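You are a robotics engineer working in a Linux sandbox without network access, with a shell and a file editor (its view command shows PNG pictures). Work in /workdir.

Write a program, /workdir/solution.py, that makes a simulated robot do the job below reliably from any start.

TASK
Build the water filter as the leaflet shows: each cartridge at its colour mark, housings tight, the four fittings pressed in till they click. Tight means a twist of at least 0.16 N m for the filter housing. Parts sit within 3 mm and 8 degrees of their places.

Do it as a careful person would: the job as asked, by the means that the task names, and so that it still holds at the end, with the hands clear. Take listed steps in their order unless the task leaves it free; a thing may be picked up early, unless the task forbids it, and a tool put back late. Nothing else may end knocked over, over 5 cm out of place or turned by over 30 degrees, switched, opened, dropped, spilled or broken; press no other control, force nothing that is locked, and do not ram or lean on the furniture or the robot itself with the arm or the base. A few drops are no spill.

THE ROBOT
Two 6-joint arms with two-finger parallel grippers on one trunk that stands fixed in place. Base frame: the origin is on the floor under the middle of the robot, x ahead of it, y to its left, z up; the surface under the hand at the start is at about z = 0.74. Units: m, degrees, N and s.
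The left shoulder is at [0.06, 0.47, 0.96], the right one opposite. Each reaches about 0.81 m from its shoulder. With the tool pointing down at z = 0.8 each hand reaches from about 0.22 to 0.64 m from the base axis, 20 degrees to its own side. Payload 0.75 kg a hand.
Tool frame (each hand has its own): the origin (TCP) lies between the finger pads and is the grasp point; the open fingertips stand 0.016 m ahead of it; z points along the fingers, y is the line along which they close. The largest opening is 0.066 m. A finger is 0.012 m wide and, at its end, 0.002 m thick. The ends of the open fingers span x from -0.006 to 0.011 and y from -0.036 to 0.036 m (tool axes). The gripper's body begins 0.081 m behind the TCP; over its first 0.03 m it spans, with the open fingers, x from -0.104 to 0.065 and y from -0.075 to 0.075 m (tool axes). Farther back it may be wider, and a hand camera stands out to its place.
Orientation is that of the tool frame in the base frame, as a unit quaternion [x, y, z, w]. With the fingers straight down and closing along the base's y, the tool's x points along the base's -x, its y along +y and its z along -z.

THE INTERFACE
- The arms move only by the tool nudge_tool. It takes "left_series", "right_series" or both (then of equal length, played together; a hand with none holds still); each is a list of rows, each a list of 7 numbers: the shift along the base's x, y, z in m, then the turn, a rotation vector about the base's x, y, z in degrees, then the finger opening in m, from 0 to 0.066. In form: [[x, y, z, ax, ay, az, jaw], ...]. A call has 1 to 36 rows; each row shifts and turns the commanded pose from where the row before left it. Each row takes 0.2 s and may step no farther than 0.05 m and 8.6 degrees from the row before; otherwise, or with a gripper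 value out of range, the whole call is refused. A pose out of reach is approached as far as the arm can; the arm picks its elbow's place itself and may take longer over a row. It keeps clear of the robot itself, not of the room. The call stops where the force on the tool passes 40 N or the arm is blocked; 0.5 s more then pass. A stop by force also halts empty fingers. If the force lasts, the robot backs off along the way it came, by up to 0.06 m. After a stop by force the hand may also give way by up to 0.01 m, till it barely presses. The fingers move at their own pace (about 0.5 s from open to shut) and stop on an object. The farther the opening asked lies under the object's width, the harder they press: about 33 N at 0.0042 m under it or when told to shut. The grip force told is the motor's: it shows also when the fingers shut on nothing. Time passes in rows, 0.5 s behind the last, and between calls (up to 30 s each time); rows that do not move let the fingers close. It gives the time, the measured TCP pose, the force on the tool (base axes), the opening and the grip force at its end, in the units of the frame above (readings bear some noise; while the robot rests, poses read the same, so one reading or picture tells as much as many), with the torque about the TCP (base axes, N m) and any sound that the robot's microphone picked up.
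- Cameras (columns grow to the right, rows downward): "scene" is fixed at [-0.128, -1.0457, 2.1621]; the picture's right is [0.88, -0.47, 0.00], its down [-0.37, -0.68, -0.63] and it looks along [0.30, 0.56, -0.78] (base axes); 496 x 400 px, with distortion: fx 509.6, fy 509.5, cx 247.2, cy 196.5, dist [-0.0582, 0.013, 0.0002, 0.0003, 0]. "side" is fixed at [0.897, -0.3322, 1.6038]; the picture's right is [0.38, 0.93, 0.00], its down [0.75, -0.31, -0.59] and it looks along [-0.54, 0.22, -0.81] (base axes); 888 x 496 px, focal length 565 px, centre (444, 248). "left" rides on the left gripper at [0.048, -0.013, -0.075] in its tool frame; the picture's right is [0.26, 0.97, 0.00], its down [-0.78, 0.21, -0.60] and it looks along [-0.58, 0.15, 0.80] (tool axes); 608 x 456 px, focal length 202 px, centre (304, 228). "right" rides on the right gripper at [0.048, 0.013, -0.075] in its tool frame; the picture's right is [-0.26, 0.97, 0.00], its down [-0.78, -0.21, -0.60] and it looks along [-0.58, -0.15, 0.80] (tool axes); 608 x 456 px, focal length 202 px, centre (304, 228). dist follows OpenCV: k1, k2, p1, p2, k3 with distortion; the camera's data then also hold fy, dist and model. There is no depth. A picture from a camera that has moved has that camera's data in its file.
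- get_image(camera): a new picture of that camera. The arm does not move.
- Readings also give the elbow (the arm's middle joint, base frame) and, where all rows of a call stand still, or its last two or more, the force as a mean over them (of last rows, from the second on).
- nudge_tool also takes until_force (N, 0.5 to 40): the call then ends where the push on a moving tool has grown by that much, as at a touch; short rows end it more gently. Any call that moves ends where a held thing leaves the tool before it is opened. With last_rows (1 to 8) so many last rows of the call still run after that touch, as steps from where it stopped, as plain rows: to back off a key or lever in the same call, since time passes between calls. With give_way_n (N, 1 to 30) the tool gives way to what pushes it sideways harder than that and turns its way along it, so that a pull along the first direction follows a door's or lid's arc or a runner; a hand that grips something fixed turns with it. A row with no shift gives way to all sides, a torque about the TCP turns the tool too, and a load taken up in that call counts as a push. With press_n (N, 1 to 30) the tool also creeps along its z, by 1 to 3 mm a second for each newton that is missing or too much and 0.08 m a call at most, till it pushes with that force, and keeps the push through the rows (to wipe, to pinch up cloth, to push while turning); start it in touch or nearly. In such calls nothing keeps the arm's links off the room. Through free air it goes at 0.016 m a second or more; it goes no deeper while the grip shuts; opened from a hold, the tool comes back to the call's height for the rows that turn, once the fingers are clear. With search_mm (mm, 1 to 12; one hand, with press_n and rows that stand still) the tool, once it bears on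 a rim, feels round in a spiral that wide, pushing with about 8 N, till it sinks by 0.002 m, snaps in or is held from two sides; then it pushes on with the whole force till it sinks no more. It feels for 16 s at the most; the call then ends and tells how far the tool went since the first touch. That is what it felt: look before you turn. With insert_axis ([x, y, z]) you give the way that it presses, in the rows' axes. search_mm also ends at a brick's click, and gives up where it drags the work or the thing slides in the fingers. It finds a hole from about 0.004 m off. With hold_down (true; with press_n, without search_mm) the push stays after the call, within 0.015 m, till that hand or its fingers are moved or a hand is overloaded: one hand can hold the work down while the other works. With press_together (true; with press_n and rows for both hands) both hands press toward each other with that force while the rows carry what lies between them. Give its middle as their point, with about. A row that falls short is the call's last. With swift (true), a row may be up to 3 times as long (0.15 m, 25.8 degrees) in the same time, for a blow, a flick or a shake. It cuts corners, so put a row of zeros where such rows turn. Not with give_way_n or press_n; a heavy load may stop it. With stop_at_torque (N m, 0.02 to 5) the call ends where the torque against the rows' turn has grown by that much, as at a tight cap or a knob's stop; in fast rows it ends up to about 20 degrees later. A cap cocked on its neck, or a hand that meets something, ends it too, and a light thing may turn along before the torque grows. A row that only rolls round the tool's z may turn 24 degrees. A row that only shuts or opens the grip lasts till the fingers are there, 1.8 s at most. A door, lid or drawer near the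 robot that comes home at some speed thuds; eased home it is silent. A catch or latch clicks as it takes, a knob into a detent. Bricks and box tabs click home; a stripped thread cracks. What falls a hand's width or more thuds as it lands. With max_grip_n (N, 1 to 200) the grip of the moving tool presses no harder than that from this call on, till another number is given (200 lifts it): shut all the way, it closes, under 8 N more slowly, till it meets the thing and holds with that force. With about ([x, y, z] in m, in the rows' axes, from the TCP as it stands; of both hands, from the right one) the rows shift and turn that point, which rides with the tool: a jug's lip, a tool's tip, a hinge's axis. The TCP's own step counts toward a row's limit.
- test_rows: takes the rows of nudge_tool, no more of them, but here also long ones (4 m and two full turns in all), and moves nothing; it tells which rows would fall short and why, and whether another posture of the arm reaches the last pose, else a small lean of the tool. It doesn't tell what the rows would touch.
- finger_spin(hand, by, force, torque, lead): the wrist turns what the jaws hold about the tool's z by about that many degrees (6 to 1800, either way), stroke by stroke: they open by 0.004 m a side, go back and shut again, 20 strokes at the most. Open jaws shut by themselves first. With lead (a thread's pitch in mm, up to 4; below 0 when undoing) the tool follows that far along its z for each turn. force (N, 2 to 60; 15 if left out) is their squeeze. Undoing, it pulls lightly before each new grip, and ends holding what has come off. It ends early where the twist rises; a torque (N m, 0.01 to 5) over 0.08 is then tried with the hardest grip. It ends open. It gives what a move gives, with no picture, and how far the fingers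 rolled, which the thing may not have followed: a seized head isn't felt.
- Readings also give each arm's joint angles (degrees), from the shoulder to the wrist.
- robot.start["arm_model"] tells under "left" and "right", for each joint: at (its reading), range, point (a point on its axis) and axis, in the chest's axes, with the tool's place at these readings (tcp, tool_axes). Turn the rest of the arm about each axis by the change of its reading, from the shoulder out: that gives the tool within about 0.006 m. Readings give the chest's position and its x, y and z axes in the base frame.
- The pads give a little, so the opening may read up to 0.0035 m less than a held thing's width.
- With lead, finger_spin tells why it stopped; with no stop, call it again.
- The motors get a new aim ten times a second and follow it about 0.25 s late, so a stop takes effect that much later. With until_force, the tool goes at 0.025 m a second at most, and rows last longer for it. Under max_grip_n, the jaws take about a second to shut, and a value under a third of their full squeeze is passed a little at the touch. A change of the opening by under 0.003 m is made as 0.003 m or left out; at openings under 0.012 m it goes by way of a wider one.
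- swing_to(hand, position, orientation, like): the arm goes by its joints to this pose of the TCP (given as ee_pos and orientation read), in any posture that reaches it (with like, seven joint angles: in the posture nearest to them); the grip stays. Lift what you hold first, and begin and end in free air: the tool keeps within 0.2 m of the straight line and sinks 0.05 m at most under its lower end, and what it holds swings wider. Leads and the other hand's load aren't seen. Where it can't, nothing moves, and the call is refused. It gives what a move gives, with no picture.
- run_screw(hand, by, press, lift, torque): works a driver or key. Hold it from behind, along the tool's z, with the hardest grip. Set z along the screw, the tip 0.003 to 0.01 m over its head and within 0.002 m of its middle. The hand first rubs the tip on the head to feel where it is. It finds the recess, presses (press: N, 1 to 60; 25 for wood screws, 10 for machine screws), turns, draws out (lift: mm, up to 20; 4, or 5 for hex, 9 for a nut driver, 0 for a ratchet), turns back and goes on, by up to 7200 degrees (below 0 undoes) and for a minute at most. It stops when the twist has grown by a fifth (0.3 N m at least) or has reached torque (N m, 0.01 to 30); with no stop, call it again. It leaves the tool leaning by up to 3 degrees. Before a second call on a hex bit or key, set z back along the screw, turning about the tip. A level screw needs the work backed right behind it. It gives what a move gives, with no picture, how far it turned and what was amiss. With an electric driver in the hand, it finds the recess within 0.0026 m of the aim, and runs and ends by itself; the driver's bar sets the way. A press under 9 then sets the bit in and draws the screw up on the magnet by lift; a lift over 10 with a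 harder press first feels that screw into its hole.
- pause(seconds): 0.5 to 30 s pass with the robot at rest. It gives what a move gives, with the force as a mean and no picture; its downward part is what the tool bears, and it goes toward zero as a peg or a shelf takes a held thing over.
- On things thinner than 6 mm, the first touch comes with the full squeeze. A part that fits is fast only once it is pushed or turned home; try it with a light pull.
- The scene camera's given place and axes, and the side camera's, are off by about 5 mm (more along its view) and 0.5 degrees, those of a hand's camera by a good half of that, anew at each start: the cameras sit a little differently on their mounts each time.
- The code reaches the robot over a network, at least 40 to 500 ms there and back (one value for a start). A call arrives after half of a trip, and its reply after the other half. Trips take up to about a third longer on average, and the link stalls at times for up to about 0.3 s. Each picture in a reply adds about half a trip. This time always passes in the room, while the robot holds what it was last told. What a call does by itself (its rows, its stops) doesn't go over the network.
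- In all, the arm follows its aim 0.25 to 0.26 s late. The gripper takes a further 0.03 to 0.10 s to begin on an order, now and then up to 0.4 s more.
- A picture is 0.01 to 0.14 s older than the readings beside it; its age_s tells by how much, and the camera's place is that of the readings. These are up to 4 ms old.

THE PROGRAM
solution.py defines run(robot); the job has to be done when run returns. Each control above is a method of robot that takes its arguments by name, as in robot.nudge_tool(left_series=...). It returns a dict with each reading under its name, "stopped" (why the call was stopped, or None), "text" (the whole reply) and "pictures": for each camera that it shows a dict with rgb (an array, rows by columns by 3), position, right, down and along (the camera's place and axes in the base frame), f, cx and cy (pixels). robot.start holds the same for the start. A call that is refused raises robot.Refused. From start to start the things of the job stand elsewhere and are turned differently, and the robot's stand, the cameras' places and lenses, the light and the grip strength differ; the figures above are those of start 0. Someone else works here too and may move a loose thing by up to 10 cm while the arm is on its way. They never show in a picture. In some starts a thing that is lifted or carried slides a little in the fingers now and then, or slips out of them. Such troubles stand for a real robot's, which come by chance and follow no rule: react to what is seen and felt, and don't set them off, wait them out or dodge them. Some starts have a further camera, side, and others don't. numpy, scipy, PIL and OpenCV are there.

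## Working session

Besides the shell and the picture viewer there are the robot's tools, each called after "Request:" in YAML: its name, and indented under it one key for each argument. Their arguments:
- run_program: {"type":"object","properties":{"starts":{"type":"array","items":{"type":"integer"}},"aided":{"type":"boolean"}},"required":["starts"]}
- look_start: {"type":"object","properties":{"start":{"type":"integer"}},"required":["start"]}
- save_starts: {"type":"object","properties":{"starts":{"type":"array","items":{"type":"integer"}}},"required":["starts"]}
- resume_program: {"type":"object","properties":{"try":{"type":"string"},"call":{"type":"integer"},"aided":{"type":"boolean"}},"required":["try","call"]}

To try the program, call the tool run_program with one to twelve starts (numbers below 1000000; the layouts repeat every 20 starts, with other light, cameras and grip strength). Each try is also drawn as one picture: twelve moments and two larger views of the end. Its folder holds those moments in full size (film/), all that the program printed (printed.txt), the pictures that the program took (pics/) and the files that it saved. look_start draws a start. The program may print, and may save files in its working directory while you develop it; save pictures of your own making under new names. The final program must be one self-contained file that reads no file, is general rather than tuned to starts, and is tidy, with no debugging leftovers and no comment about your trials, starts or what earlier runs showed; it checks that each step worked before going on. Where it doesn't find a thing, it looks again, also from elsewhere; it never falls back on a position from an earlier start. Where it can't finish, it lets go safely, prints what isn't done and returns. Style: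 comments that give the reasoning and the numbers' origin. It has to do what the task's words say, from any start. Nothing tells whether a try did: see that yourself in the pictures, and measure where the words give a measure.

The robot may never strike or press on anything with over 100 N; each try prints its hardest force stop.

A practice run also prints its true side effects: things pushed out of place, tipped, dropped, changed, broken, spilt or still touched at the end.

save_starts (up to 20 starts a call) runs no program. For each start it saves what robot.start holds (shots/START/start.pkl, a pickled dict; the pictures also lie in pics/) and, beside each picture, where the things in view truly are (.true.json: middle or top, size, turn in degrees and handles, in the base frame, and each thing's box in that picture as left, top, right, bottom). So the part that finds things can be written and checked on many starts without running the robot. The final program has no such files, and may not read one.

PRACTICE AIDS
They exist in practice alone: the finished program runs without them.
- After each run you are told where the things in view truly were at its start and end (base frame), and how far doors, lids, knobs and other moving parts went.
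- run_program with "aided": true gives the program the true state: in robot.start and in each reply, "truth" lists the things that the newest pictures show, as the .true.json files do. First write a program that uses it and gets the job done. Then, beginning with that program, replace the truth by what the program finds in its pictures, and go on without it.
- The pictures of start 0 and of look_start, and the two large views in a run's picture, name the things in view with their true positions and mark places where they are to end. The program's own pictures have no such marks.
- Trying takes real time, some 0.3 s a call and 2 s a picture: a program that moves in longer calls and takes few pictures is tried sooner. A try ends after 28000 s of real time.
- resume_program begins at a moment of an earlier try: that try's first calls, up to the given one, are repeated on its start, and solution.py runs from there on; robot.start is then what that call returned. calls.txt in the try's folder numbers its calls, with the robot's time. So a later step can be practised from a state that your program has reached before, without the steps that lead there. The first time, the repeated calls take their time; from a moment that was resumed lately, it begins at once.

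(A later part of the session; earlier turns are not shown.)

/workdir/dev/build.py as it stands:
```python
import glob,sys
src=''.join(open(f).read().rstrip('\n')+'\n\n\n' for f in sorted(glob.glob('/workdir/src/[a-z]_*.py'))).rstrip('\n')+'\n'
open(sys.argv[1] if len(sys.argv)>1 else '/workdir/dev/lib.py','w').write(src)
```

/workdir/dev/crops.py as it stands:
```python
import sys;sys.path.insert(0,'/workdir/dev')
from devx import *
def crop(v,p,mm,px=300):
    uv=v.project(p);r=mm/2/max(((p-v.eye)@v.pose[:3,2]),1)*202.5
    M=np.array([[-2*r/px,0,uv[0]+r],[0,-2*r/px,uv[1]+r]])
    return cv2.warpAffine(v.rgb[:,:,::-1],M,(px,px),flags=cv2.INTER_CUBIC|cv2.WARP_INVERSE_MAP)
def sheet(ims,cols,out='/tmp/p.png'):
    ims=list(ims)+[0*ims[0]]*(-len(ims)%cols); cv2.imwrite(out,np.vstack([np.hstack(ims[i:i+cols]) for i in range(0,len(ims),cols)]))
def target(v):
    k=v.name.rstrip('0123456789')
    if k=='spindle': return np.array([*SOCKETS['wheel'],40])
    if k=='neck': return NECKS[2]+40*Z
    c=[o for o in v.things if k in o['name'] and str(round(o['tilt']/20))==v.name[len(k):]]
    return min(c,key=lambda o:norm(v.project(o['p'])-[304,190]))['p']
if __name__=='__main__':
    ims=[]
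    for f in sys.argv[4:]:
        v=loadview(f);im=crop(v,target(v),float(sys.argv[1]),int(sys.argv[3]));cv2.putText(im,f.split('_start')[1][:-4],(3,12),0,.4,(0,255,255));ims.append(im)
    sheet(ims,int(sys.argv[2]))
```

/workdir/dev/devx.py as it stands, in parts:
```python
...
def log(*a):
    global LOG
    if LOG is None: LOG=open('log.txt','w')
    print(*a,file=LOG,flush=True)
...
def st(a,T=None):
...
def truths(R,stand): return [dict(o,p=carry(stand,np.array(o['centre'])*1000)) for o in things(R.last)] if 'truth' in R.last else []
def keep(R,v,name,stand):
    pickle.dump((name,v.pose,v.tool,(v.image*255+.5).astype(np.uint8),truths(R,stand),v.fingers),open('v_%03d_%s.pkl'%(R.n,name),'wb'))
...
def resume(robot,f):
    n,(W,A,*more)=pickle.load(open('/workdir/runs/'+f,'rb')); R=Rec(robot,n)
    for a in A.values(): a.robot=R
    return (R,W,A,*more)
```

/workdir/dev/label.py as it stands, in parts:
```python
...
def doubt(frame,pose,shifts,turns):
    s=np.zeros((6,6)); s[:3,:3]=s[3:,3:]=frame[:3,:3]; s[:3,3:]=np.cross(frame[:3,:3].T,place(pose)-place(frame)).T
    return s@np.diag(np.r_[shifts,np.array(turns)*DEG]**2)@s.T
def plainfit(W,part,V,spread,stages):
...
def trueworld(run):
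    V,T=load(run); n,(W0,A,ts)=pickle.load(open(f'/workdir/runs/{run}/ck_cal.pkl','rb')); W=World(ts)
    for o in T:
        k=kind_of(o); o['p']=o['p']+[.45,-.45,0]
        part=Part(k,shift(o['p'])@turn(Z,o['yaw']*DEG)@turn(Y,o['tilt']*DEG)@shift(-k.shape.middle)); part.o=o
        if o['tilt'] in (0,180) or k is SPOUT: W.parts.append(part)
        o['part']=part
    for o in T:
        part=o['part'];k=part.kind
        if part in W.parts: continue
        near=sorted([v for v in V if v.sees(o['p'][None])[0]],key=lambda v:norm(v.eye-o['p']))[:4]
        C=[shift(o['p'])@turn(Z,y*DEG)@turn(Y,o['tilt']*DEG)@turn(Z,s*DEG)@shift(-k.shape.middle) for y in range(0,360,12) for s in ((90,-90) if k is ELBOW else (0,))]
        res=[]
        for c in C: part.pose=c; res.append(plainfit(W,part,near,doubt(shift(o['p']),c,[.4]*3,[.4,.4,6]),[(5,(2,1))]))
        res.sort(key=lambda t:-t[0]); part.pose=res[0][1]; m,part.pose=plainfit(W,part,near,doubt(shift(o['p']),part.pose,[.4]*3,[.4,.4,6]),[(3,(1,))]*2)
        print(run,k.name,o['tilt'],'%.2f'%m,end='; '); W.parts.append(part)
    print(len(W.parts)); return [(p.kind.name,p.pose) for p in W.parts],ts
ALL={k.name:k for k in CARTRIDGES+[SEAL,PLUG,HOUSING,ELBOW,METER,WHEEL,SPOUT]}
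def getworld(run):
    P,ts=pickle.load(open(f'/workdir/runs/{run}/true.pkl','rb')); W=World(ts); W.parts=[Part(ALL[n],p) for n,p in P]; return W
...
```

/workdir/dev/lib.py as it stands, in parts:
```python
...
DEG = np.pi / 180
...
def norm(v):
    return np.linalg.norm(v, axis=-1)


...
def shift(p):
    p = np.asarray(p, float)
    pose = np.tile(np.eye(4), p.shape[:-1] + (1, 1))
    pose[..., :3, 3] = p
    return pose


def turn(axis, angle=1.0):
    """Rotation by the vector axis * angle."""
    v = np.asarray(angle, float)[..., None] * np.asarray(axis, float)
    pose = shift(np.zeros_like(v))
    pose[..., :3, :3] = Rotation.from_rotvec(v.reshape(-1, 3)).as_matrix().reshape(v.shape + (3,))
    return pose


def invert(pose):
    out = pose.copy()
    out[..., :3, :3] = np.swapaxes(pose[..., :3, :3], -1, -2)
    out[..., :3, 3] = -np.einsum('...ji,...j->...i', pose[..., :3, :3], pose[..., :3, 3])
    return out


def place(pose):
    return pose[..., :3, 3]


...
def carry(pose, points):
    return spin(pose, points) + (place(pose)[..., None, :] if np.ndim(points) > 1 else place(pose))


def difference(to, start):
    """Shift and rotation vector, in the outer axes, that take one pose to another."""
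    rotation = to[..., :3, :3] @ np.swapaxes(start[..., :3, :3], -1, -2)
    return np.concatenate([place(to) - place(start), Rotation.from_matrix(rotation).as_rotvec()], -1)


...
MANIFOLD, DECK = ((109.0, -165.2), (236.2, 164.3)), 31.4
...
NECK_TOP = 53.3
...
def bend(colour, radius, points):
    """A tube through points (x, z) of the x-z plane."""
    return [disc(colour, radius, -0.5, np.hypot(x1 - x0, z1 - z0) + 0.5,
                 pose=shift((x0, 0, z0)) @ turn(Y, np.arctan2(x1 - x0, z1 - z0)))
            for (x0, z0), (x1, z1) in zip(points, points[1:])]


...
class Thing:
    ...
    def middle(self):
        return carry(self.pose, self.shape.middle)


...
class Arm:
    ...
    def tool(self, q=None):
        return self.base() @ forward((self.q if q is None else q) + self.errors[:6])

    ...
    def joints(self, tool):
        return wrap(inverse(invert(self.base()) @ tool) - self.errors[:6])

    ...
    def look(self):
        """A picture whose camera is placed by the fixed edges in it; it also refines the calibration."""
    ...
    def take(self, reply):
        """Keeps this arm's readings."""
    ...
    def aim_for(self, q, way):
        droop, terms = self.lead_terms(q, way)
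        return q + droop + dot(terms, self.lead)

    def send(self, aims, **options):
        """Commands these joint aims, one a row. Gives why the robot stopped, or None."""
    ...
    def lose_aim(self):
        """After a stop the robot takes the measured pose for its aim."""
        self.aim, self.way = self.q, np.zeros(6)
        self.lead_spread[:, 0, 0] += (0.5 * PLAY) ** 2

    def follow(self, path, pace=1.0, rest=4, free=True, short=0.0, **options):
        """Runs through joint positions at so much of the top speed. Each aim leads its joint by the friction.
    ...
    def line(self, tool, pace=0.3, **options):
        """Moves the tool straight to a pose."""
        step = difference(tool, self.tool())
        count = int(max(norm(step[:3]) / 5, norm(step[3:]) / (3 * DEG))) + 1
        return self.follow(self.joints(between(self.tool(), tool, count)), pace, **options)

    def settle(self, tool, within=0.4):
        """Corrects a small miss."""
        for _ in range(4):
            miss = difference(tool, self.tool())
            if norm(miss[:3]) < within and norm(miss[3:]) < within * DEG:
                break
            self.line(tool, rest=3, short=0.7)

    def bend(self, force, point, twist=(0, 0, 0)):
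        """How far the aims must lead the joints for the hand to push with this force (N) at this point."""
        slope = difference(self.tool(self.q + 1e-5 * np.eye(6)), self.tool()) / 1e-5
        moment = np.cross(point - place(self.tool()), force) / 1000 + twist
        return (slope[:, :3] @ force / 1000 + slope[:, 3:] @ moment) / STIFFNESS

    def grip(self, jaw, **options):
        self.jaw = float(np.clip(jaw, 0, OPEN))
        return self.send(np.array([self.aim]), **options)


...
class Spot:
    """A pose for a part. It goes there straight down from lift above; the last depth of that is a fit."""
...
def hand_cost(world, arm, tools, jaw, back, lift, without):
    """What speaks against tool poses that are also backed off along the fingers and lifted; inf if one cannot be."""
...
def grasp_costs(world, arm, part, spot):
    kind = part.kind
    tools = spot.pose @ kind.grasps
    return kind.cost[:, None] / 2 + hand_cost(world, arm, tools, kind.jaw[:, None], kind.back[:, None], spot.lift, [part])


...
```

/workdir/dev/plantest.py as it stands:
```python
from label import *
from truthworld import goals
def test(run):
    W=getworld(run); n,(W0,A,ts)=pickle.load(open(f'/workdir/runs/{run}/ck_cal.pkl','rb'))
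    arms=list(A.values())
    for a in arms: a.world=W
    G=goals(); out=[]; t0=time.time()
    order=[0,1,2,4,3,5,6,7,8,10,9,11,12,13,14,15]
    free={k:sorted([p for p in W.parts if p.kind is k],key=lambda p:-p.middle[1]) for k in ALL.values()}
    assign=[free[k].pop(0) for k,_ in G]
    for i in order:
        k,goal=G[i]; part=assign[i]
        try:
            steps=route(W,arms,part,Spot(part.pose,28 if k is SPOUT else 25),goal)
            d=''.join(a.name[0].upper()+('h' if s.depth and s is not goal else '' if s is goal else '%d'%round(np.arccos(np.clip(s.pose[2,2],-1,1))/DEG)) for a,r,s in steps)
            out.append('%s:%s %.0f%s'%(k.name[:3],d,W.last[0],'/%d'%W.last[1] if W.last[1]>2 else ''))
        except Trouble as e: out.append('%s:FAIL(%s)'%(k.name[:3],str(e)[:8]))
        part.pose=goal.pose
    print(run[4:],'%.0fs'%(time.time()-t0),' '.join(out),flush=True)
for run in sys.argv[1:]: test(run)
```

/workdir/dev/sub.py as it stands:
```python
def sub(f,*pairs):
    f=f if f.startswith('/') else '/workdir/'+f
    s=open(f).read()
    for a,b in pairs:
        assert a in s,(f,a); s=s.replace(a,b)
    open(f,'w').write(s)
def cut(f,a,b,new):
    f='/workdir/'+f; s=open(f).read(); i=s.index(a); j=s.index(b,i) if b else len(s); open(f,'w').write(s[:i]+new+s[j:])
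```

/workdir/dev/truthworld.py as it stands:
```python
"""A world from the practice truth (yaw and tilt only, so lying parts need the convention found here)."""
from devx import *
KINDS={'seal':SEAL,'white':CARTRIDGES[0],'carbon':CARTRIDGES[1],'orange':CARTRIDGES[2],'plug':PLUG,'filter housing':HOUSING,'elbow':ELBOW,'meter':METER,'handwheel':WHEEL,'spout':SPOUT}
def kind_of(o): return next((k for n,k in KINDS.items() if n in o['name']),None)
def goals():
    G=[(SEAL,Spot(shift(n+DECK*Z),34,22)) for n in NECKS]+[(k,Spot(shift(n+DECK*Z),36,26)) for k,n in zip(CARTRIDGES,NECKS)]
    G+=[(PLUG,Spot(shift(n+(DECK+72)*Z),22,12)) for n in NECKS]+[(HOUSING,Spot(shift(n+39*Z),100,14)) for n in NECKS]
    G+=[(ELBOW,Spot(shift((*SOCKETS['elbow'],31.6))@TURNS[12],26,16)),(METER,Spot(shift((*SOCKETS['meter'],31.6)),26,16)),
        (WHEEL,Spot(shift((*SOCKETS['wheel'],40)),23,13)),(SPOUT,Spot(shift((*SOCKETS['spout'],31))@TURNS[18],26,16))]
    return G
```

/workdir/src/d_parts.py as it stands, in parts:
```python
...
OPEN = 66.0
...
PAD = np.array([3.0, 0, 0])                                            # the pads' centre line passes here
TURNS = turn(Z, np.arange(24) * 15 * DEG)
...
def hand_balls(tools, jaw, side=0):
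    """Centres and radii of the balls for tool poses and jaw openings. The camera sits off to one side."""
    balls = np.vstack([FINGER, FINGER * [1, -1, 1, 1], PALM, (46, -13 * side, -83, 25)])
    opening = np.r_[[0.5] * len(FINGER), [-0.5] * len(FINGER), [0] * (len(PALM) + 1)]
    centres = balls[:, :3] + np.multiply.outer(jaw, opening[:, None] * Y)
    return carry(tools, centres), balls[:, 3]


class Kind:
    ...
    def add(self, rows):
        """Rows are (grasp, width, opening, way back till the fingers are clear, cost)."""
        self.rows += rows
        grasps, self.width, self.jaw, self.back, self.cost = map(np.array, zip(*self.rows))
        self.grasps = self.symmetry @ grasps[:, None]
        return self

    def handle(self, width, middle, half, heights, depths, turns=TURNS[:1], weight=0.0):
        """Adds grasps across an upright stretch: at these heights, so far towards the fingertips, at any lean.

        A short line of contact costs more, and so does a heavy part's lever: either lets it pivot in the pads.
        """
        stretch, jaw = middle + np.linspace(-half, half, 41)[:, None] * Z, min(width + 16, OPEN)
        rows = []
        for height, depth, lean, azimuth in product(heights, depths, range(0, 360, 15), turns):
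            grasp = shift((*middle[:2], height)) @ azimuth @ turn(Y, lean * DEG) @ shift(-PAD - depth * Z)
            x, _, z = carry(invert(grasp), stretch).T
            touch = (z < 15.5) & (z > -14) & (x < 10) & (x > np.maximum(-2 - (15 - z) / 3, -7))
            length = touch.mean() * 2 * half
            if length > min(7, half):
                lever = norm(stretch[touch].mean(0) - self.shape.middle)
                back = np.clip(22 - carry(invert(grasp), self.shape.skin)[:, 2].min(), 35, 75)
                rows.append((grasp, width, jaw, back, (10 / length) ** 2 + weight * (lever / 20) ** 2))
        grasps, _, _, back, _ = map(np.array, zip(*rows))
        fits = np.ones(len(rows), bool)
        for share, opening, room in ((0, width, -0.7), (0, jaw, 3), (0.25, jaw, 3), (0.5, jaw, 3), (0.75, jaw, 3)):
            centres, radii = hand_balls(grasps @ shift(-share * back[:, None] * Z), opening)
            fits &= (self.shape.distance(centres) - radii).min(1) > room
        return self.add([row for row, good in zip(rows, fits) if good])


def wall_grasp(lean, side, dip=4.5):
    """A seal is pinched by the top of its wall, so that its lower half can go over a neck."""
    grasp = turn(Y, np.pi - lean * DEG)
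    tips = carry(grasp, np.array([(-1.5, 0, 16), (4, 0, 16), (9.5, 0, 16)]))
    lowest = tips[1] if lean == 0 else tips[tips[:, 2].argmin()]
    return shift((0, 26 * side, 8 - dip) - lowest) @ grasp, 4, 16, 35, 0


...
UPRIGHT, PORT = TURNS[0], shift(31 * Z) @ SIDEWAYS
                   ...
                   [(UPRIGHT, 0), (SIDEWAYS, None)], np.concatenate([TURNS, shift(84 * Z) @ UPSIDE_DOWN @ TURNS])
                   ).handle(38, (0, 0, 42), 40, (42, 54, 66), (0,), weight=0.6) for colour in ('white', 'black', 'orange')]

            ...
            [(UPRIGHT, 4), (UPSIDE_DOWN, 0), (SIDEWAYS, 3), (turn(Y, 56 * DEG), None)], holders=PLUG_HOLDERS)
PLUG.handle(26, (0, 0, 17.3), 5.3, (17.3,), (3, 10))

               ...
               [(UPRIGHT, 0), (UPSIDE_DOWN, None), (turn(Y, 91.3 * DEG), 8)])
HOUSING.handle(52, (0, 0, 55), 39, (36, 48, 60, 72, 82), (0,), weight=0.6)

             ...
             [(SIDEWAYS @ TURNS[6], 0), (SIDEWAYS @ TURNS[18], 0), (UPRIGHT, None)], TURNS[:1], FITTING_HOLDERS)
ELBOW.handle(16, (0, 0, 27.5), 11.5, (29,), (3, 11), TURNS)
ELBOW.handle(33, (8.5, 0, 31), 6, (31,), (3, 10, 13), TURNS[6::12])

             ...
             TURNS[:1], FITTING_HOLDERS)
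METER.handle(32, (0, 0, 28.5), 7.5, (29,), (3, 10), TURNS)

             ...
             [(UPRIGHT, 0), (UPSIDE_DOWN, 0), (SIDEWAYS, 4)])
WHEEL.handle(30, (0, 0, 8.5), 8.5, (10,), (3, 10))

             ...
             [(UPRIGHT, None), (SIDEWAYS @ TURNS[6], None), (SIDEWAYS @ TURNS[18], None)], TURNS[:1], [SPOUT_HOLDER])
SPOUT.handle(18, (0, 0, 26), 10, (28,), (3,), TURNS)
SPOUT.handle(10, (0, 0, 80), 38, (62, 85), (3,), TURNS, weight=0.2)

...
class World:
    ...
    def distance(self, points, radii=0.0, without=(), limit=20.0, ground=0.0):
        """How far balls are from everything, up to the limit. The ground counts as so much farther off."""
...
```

```bash
cd /workdir/dev; python3 - <<'E'
from sub import *
cut('src/d_parts.py','    def handle(self','def wall_grasp','''    def handle(self, width, frame, half, heights, depths, turns=TURNS[:1], weight=0.0, cost=0.0):
        """Adds grasps across a stretch of a frame's z: at these heights, so far towards the fingertips, at any lean.

        A short line of contact costs more, and so does a heavy part's lever: either lets it pivot in the pads.
        """
        stretch = carry(frame, np.linspace(-half, half, 41)[:, None] * Z)
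        rows = []
        for height, depth, lean, azimuth in product(heights, depths, range(0, 360, 15), turns):
            grasp = frame @ shift(height * Z) @ azimuth @ turn(Y, lean * DEG) @ shift(-PAD - depth * Z)
            x, _, z = carry(invert(grasp), stretch).T
            touch = (z < 15.5) & (z > -14) & (x < 10) & (x > np.maximum(-2 - (15 - z) / 3, -7))
            length = touch.mean() * 2 * half
            if length > min(7, half):
                lever = norm(stretch[touch].mean(0) - self.shape.middle)
                back = np.clip(22 - carry(invert(grasp), self.shape.skin)[:, 2].min(), 35, 75)
                rows.append((grasp, width, min(width + 14, OPEN), back,
                             cost + (10 / length) ** 2 + weight * (lever / 20) ** 2 + (depth / 13) ** 6))
        grasps, _, jaw, back, _ = map(np.array, zip(*rows))
        fits = np.ones(len(rows), bool)
        for share, opening, room in ((0, width, -0.7), (0, jaw, 2), (0.25, jaw, 2), (0.5, jaw, 2), (0.75, jaw, 2)):
            centres, radii = hand_balls(grasps @ shift(-share * back[:, None] * Z), opening)
            fits &= (self.shape.distance(centres) - radii).min(1) > room
        return self.add([row for row, good in zip(rows, fits) if good])


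''')
sub('src/d_parts.py',
(".handle(38, (0, 0, 42), 40, (42, 54, 66), (0,)",".handle(38, shift(42 * Z), 40, (0, 12, 24), (0,)"),
("PLUG.handle(26, (0, 0, 17.3), 5.3, (17.3,), (3, 10))","PLUG.handle(26, shift(17.3 * Z), 5.3, (0,), (3, 9)).handle(26, shift(17.3 * Z), 5.3, (-2,), (12.5,))\nPLUG.handle(11.6, shift(6.5 * Z), 5.5, (-2,), (12,), cost=1)"),
("HOUSING.handle(52, (0, 0, 55), 39, (36, 48, 60, 72, 82), (0,)","HOUSING.handle(52, shift(55 * Z), 39, (-19, -7, 5, 17, 27), (0,)"),
("ELBOW.handle(16, (0, 0, 27.5), 11.5, (29,), (3, 11), TURNS)\nELBOW.handle(33, (8.5, 0, 31), 6, (31,), (3, 10, 13), TURNS[6::12])",
 "ELBOW.handle(16, shift(27.5 * Z), 11.5, (2,), (3, 11), TURNS[::12])\nELBOW.handle(33, shift((8.5, 0, 31)), 6, (0,), (3, 10, 12.5), TURNS[6::12])\nELBOW.handle(16, PORT @ shift(15 * Z), 7, (2,), (11,), TURNS[5:8], cost=2).handle(7.6, shift(8 * Z), 7, (-1,), (11,), TURNS, cost=2)"),
("METER.handle(32, (0, 0, 28.5), 7.5, (29,), (3, 10), TURNS)","METER.handle(32, shift(28.5 * Z), 7.5, (0,), (3, 10), TURNS).handle(7.6, shift(8 * Z), 7, (-1,), (10,), TURNS[::2], cost=2)"),
("WHEEL.handle(30, (0, 0, 8.5), 8.5, (10,), (3, 10))","WHEEL.handle(30, shift(8.5 * Z), 8.5, (3,), (7, 11))"),
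("SPOUT.handle(18, (0, 0, 26), 10, (28,), (3,), TURNS)\nSPOUT.handle(10, (0, 0, 80), 38, (62, 85), (3,), TURNS, weight=0.2)","SPOUT.handle(18, shift(27 * Z), 11, (3,), (3,), TURNS).handle(10, shift(80 * Z), 38, (-18, 5), (3,), TURNS, weight=0.2)"))
sub('dev/truthworld.py',("Spot(shift(n+DECK*Z),34,22)","Spot(shift(n+(NECK_TOP-1)*Z),12,1)"))
sub('src/d_parts.py',("4, 16, 35, 0","4, 12, 35, 0"))
E
python3 build.py;(python3 plantest.py 013_start{0,1,2,3,4} > /tmp/a.txt 2>&1 &  python3 plantest.py 013_start{5,6,7,8,9} >/tmp/b.txt 2>&1; wait); cat /tmp/a.txt /tmp/b.txt
```

```text
start0 1s sea:L 6 sea:R 6 sea:R 6 bla:L 5 whi:L 5 ora:R 7 plu:L 10 plu:L 11 plu:R 10 hou:L 5 hou:L 5 hou:R 5 elb:RhR 14/8 met:R 5 han:R 5 spo:R 5
start1 3s sea:L 6 sea:L 6 sea:L 6 bla:L 4 whi:L 4 ora:L 4 plu:L180L90L 28/50 plu:L 10 plu:L 9 hou:L 4 hou:L 5 hou:R91R 18/21 elb:RhL 15/11 met:R 7 han:R 5 spo:R 5
start2 2s sea:L 6 sea:L 6 sea:L 6 bla:L 5 whi:L 4 ora:L 5 plu:L90L 21/30 plu:L 10 plu:L 11 hou:L 4 hou:L 4 hou:R 11 elb:R90RhL 23/34 met:L 5 han:R 5 spo:R 5
start3 2s sea:L 7 sea:R 7 sea:R 7 bla:L0R 11/10 whi:L 5 ora:R 5 plu:L 11 plu:L 13/5 plu:R 11 hou:L0R 10/18 hou:L 5 hou:FAIL(no room ) elb:R90RhR 21/33 met:R 5 han:R 5 spo:R 5
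start4 3s sea:L 6 sea:L 6 sea:L 6 bla:L 4 whi:L 4 ora:L 5 plu:L 8 plu:L 9 plu:L 11 hou:L 5 hou:L 5 hou:R91R 18/39 elb:RhRhL 22/31 met:R 5 han:R 6 spo:R 5
start5 2s sea:L 6 sea:L 6 sea:R 6 bla:L 5 whi:L 4 ora:L 5 plu:L 8 plu:L 10 plu:L 11 hou:L 4 hou:L 5 hou:R 5 elb:R90RhRhL 33/63 met:R 5 han:R 5 spo:R 5
start6 1s sea:L 6 sea:L 6 sea:L 7 bla:L 4 whi:L 4 ora:L 5 plu:L 8 plu:L 10 plu:L 11 hou:L 5 hou:L 6 hou:R 5 elb:RhL 15/13 met:R 6 han:R 5 spo:R 5
start7 5s sea:L 6 sea:L 6 sea:L 6 bla:L 4 whi:L 4 ora:L 4 plu:L 8 plu:L90L 23/35 plu:L 11 hou:L 4 hou:L 4 hou:R91R 18/22 elb:R90R90RhL 34/145 met:R 6 han:R 5 spo:R 5
start8 1s sea:L 6 sea:L 6 sea:R 6 bla:L 5 whi:L 4 ora:R 5 plu:L 8 plu:L 10 plu:L 11 hou:L 5 hou:L 5 hou:R 5 elb:RhRhL 22/31 met:R 5 han:R 5 spo:R 5
start9 2s sea:L 6 sea:L 7 sea:L 7 bla:L 5 whi:L 4 ora:L 6 plu:L 10 plu:L 12/4 plu:L 11 hou:L 5 hou:L 5 hou:R0R 12/4 elb:L90LhRhL 30/55 met:RhR 12/7 han:R 9 spo:R 6
```

```bash
cd /workdir; cat > dev/xs.py <<'E'
"""Rough skills for experiments."""
from label import *
from truthworld import goals
class Ex:
    def __init__(s,robot,run,ck='cal'):
        if ck=='cal':
            s.R,W0,s.A,s.ts=resume(robot,run+'/ck_cal.pkl'); s.W=getworld(run); s.W.stand=W0.stand
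            for a in s.A.values(): a.world=s.W
        else:
            s.R,s.W,s.A,s.ts=resume(robot,run+'/ck_%s.pkl'%ck)
            for p in s.W.parts: p.kind=ALL[p.kind.name]; p.shape=p.kind.shape
    def save(s,name): save(s.R,name,(s.W,s.A,s.ts))
    def part(s,kind,near=(0,0)): return min((p for p in s.W.parts if p.kind is kind and not p.fitted),key=lambda p:norm(p.middle[:2]-np.array(near)[:2]))
    def tell(s,part):
        c=[o for o in truths(s.R,s.ts) if kind_of(o) is part.kind]
        if not c: return 'unseen'
        o=min(c,key=lambda o:norm(o['p']-part.middle)); extra={k:v for k,v in o.items() if k not in ('name','centre','size','yaw','tilt','foot_top_z','box','p')}
        return 'T%s t%s y%s%s'%(str(o['p']).replace('.','').replace('  ',' '),o['tilt'],round(o['yaw']),extra or '')
    def say(s,tag,a,part=None,T=None):
        if part is not None and getattr(a,'held',None) is not None: part.pose=a.tool()@a.held
        log(tag,st(a,T),*((s.tell(part),'tip',place(part.pose).round(1)) if part else ()))
    def travel(s,a,T,part=None):
        path,pace=way(s.W,a,a.joints(T),part); stop=a.follow(path,pace); assert not stop,stop
        if part: part.pose=a.tool()@a.held
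    def park(s,a): s.travel(a,a.tool(PARK))
    def pic(s,a,name='x'): v=a.look(); keep(s.R,v,name,s.ts); return v
    def pick(s,a,part,goal,rows=None,force=200):
        k=part.kind; c=grasp_costs(s.W,a,part,Spot(part.pose)); tot=c.min(1)+grasp_costs(s.W,a,part,goal).min(1)+(0 if rows is None else np.where(rows,0,np.inf))
        row=tot.argmin(); assert np.isfinite(tot[row]); g=k.grasps[row,c[row].argmin()]; a.row=row
        log('pick',k.name,'cost %.1f'%tot[row],'grasp at',place(g),'lean %.0f'%(np.arccos(-g[2,2])/DEG),'cam','below' if g[2,0]<0 else 'above')
        a.jaw=k.jaw[row]; s.travel(a,part.pose@g@shift(-k.back[row]*Z)); v=s.pic(a,'pre')
        flat=abs(part.pose[2,2])>.999
        m,pose=plainfit(s.W,part,[v],doubt(shift(part.middle),part.pose,[.7,.7,.05],[.05,.05,.05 if flat else 1]),[(4,(2,1))]*2); log(' refit %.2f'%m,difference(pose,part.pose)[:3]); part.pose=pose
        T=part.pose@g; a.line(T@shift(-8*Z)); a.line(T); a.settle(T,.6); a.grip(0,max_grip_n=force); s.say(' shut',a,part,T)
        held=invert(a.tool())@part.pose; a.held=shift(-carry(held,place(g))[1]*Y)@held
        a.line(shift(30*Z)@a.tool()); s.say(' up',a,part)
    def above(s,a,part,goal,height,off=(0,0)):
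        k=part.kind; tools=goal.pose@k.symmetry@invert(a.held); c=hand_cost(s.W,a,tools,k.jaw[a.row],k.back[a.row],goal.lift,[part]); assert np.isfinite(c.min())
        T=tools[c.argmin()]; s.travel(a,shift(goal.lift*Z)@T,part); s.pic(a,'above'); G=shift((*off,height))@T; a.line(G); a.settle(G); s.say(' above',a,part,G); return T
    def lower(s,a,part,G,dz,force=0,tag=''):
        """aim at G lowered by dz, plus feed-forward"""
        T=shift(-dz*Z)@G; q=a.joints(T); d=q-a.joints(shift(Z)@T); way=np.sign(d)*(abs(d)>.01*DEG)
        aim=a.aim_for(q,way)+a.bend(-force*Z,place(a.tool()@a.held) if a.held is not None else place(a.tool())); n=int(np.abs(aim-a.aim).max()/DEG)+1
        stop=a.send(np.vstack([np.linspace(a.aim,aim,n+1)[1:],aim,aim])); a.way=way; s.say(' %sd%.0f f%.0f'%(tag,dz,force),a,part,T); return stop
    def release(s,a,part,jaw=None):
        a.follow(a.q[None],rest=1,free=False); a.grip(jaw or part.kind.jaw[a.row]); part.pose=a.tool()@a.held; a.held=None
        s.say(' open',a,part); a.line(a.tool()@shift(-part.kind.back[a.row]*Z)); s.say(' back',a,part)
    def builtin(s,a,part,rows=3,**kw):
        a.take(s.R.nudge_tool(**{a.name+'_series':[[0]*6+[a.jaw/1000]]*rows},**kw)); a.lose_aim(); s.say(' builtin',a,part)
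E
cat > solution.py <<'E'
import sys; sys.path.insert(0,'/workdir/dev')
from xs import *
def run(robot):
    x=Ex(robot,'013_start7'); a=x.A['left']; G=goals()
    part=x.part(CARTRIDGES[0]); goal=G[3][1]
    x.pick(a,part,goal); T=x.above(a,part,goal,30,(1.5,1.5)); x.save('cart')
    x.builtin(a,part,press_n=8,search_mm=4,insert_axis=[0,0,-1]); log(a.reply['text'][:600]); x.pic(a)
    a.take(x.R.pause(seconds=1)); x.say('pause',a,part)
E
```

```text
(no output)
```

Request:
resume_program:
  try: "013_start7"
  call: 38
  aided: true

```text
start 7: the program ran to its end; ended at 127 s after 18 calls; force stops 0; side effects: filter cartridge0 is still touched; picture: runs/014_start7/film.png
truly, at the start (base frame, m): housing seal middle [0.321, 0.198, 0.765], turned -90.0 degrees; white sediment cartridge middle [0.408, 0.399, 0.793], turned -90.0 degrees; blue end plug middle [0.583, 0.327, 0.752], turned 172.0 degrees; housing seal middle [0.321, 0.11, 0.765], turned -90.0 degrees; black carbon cartridge middle [0.304, 0.468, 0.793], turned 36.0 degrees; blue end plug middle [0.348, 0.391, 0.763], turned -52.0 degrees; housing seal middle [0.321, 0.022, 0.765], turned -90.0 degrees; orange scale cartridge middle [0.408, 0.325, 0.793], turned -90.0 degrees; blue end plug middle [0.645, 0.385, 0.752], turned -83.0 degrees; filter housing middle [0.511, 0.335, 0.8], turned -90.0 degrees; filter housing middle [0.511, 0.435, 0.8], turned -90.0 degrees; filter housing middle [0.472, -0.124, 0.779], turned 38.0 degrees; chrome spout middle [0.511, -0.23, 0.822], turned -90.0 degrees; black handwheel middle [0.348, -0.269, 0.761], turned 15.0 degrees; inlet elbow middle [0.546, -0.193, 0.759], turned 1.0 degrees; flow meter middle [0.374, -0.215,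 0.769], turned 96.0 degrees
truly, at the end (base frame, m): housing seal middle [0.321, 0.198, 0.765], turned -90.0 degrees; white sediment cartridge middle [0.51, 0.225, 0.829], turned -75.0 degrees; blue end plug middle [0.583, 0.327, 0.752], turned 172.0 degrees; housing seal middle [0.321, 0.11, 0.765], turned -90.0 degrees; black carbon cartridge middle [0.304, 0.468, 0.793], turned 36.0 degrees; blue end plug middle [0.348, 0.391, 0.763], turned -52.0 degrees; housing seal middle [0.321, 0.022, 0.765], turned -90.0 degrees; orange scale cartridge middle [0.408, 0.325, 0.793], turned -90.0 degrees; blue end plug middle [0.645, 0.385, 0.752], turned -83.0 degrees; filter housing middle [0.511, 0.335, 0.8], turned -90.0 degrees; filter housing middle [0.511, 0.435, 0.8], turned -90.0 degrees; filter housing middle [0.472, -0.124, 0.779], turned 38.0 degrees; chrome spout middle [0.511, -0.23, 0.822], turned -90.0 degrees; black handwheel middle [0.348, -0.269, 0.761], turned 15.0 degrees; inlet elbow middle [0.546, -0.193, 0.759], turned 1.0 degrees; flow meter middle [0.374, -0.215, 0.769], turned 96.0 degrees
```

```bash
cd /workdir; cat $(sh dev/last)/log.txt; ls -d runs/* | tail -3
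```

```text
pick white cartridge cost 1.2 grasp at [ 2.12  2.12 54.  ] lean 0 cam below
 refit 0.83 [0.15 0.13 0.02]
 shut #45 t99 l err [0.1 -0 0.4] [0.1 0.3 0] lag[0 -0.1 0.3 -0.1 -0.4 0.1] F[-2 0 -0] Tz-0.03 w35.4 g33 T[ 87 289 43] t0 y-90 tip [ 87.6 288.7   0. ]
 up #46 t102 l at [91.6 286.3 84.3] lag[-0.1 -0.2 0.2 0 -0.1 -0] F[1 -0 -3] Tz-0.01 w35.4 g32 T[ 89 289 73] t0 y-90 tip [ 89.4 288.5  29.9]
 above #53 t116 l err [2 -0.9 1.9] [-0.3 -0.4 -0] lag[-0 0.1 0.2 0.1 0.1 -0.1] F[3 -1 -0] Tz0.08 w35.4 g33 T[193 117 106] t0 y-75 tip [193.2 116.1  63.3]
CHECKPOINT cart 53
 builtin #54 t125 l at [191.1 113.5 89.5] lag[-0 1.3 0.6 0.3 0.1 -0.2] F[1 -0 7] Tz0.04 w35.4 g33 STOP stopped in row 3 (left hand): it sank and bears again, or is held from two sides; the commanded pose is now the measured one {'the left tool went since the first touch': [-0.0055, -0.0002, -0.0221]} T[189 115 78] t1 y-75 tip [189.8 114.3  35. ]
time: 125.1
left_ee_pos: [0.5112, 0.2242, 0.8398]
left_orientation: [0.228, 0.973, -0.011, 0.016]
left_contact_force: [0.1, 0.1, 1.0]
left_mean force: [1.2, -0.52, 6.84]
left_wrist_torque: [0.12, 0.11, 0.04]
left_grip_width: 0.0354
left_finger_force: 32.8
left_joint angles: [28.3, 38.0, 0.0, 75.7, 0.8, 64.2, 1.5]
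left_elbow: [0.264, 0.3601, 1.1599]
right_ee_pos: [0.3112, -0.4723, 1.0842]
right_orientation: [-0.001, 0.991, -0.001, 0.131]
right_contact_force: [1.1, 1.0, 0.6]
right_mean force: [-0.02, 0.13, 0.04]
right_wrist_torque: [-0.02, 0.02, -0.03]
right_grip_width: 0.066
right_finger_force:
pause #56 t127 l at [191.4 113.3 89.6] lag[-0 1.4 0.6 0.3 0.2 -0.2] F[1 -0 1] Tz-0.01 w35.4 g32 T[189 115 78] t1 y-75 tip [190.2 114.1  35.1]
runs/013_start8
runs/013_start9
runs/014_start7
```

```bash
cd /workdir && wc -l src/*.py dev/*.py
```

```text
   133 src/a_base.py
   194 src/b_view.py
   110 src/c_shapes.py
   181 src/d_parts.py
   243 src/e_arm.py
   127 src/f_plan.py
    18 src/g_sight.py
    12 src/i_job.py
    56 dev/armfit.py
    43 dev/ba.py
    47 dev/ba2.py
     3 dev/build.py
    19 dev/cam.py
    19 dev/crops.py
    93 dev/devx.py
    79 dev/dims.py
    26 dev/dims2.py
    60 dev/edge.py
    45 dev/fing.py
    21 dev/fric.py
    68 dev/geo.py
    23 dev/hull.py
    29 dev/kin.py
    48 dev/label.py
    29 dev/lagfit.py
    25 dev/lagplot.py
  1032 dev/lib.py
    26 dev/mv.py
    20 dev/ortho.py
    20 dev/plantest.py
    20 dev/rec.py
    11 dev/sheet.py
     7 dev/shots.py
     6 dev/show.py
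    14 dev/stiff.py
     8 dev/sub.py
    10 dev/truthworld.py
    49 dev/xs.py
    14 dev/zoom.py
  2988 total
```

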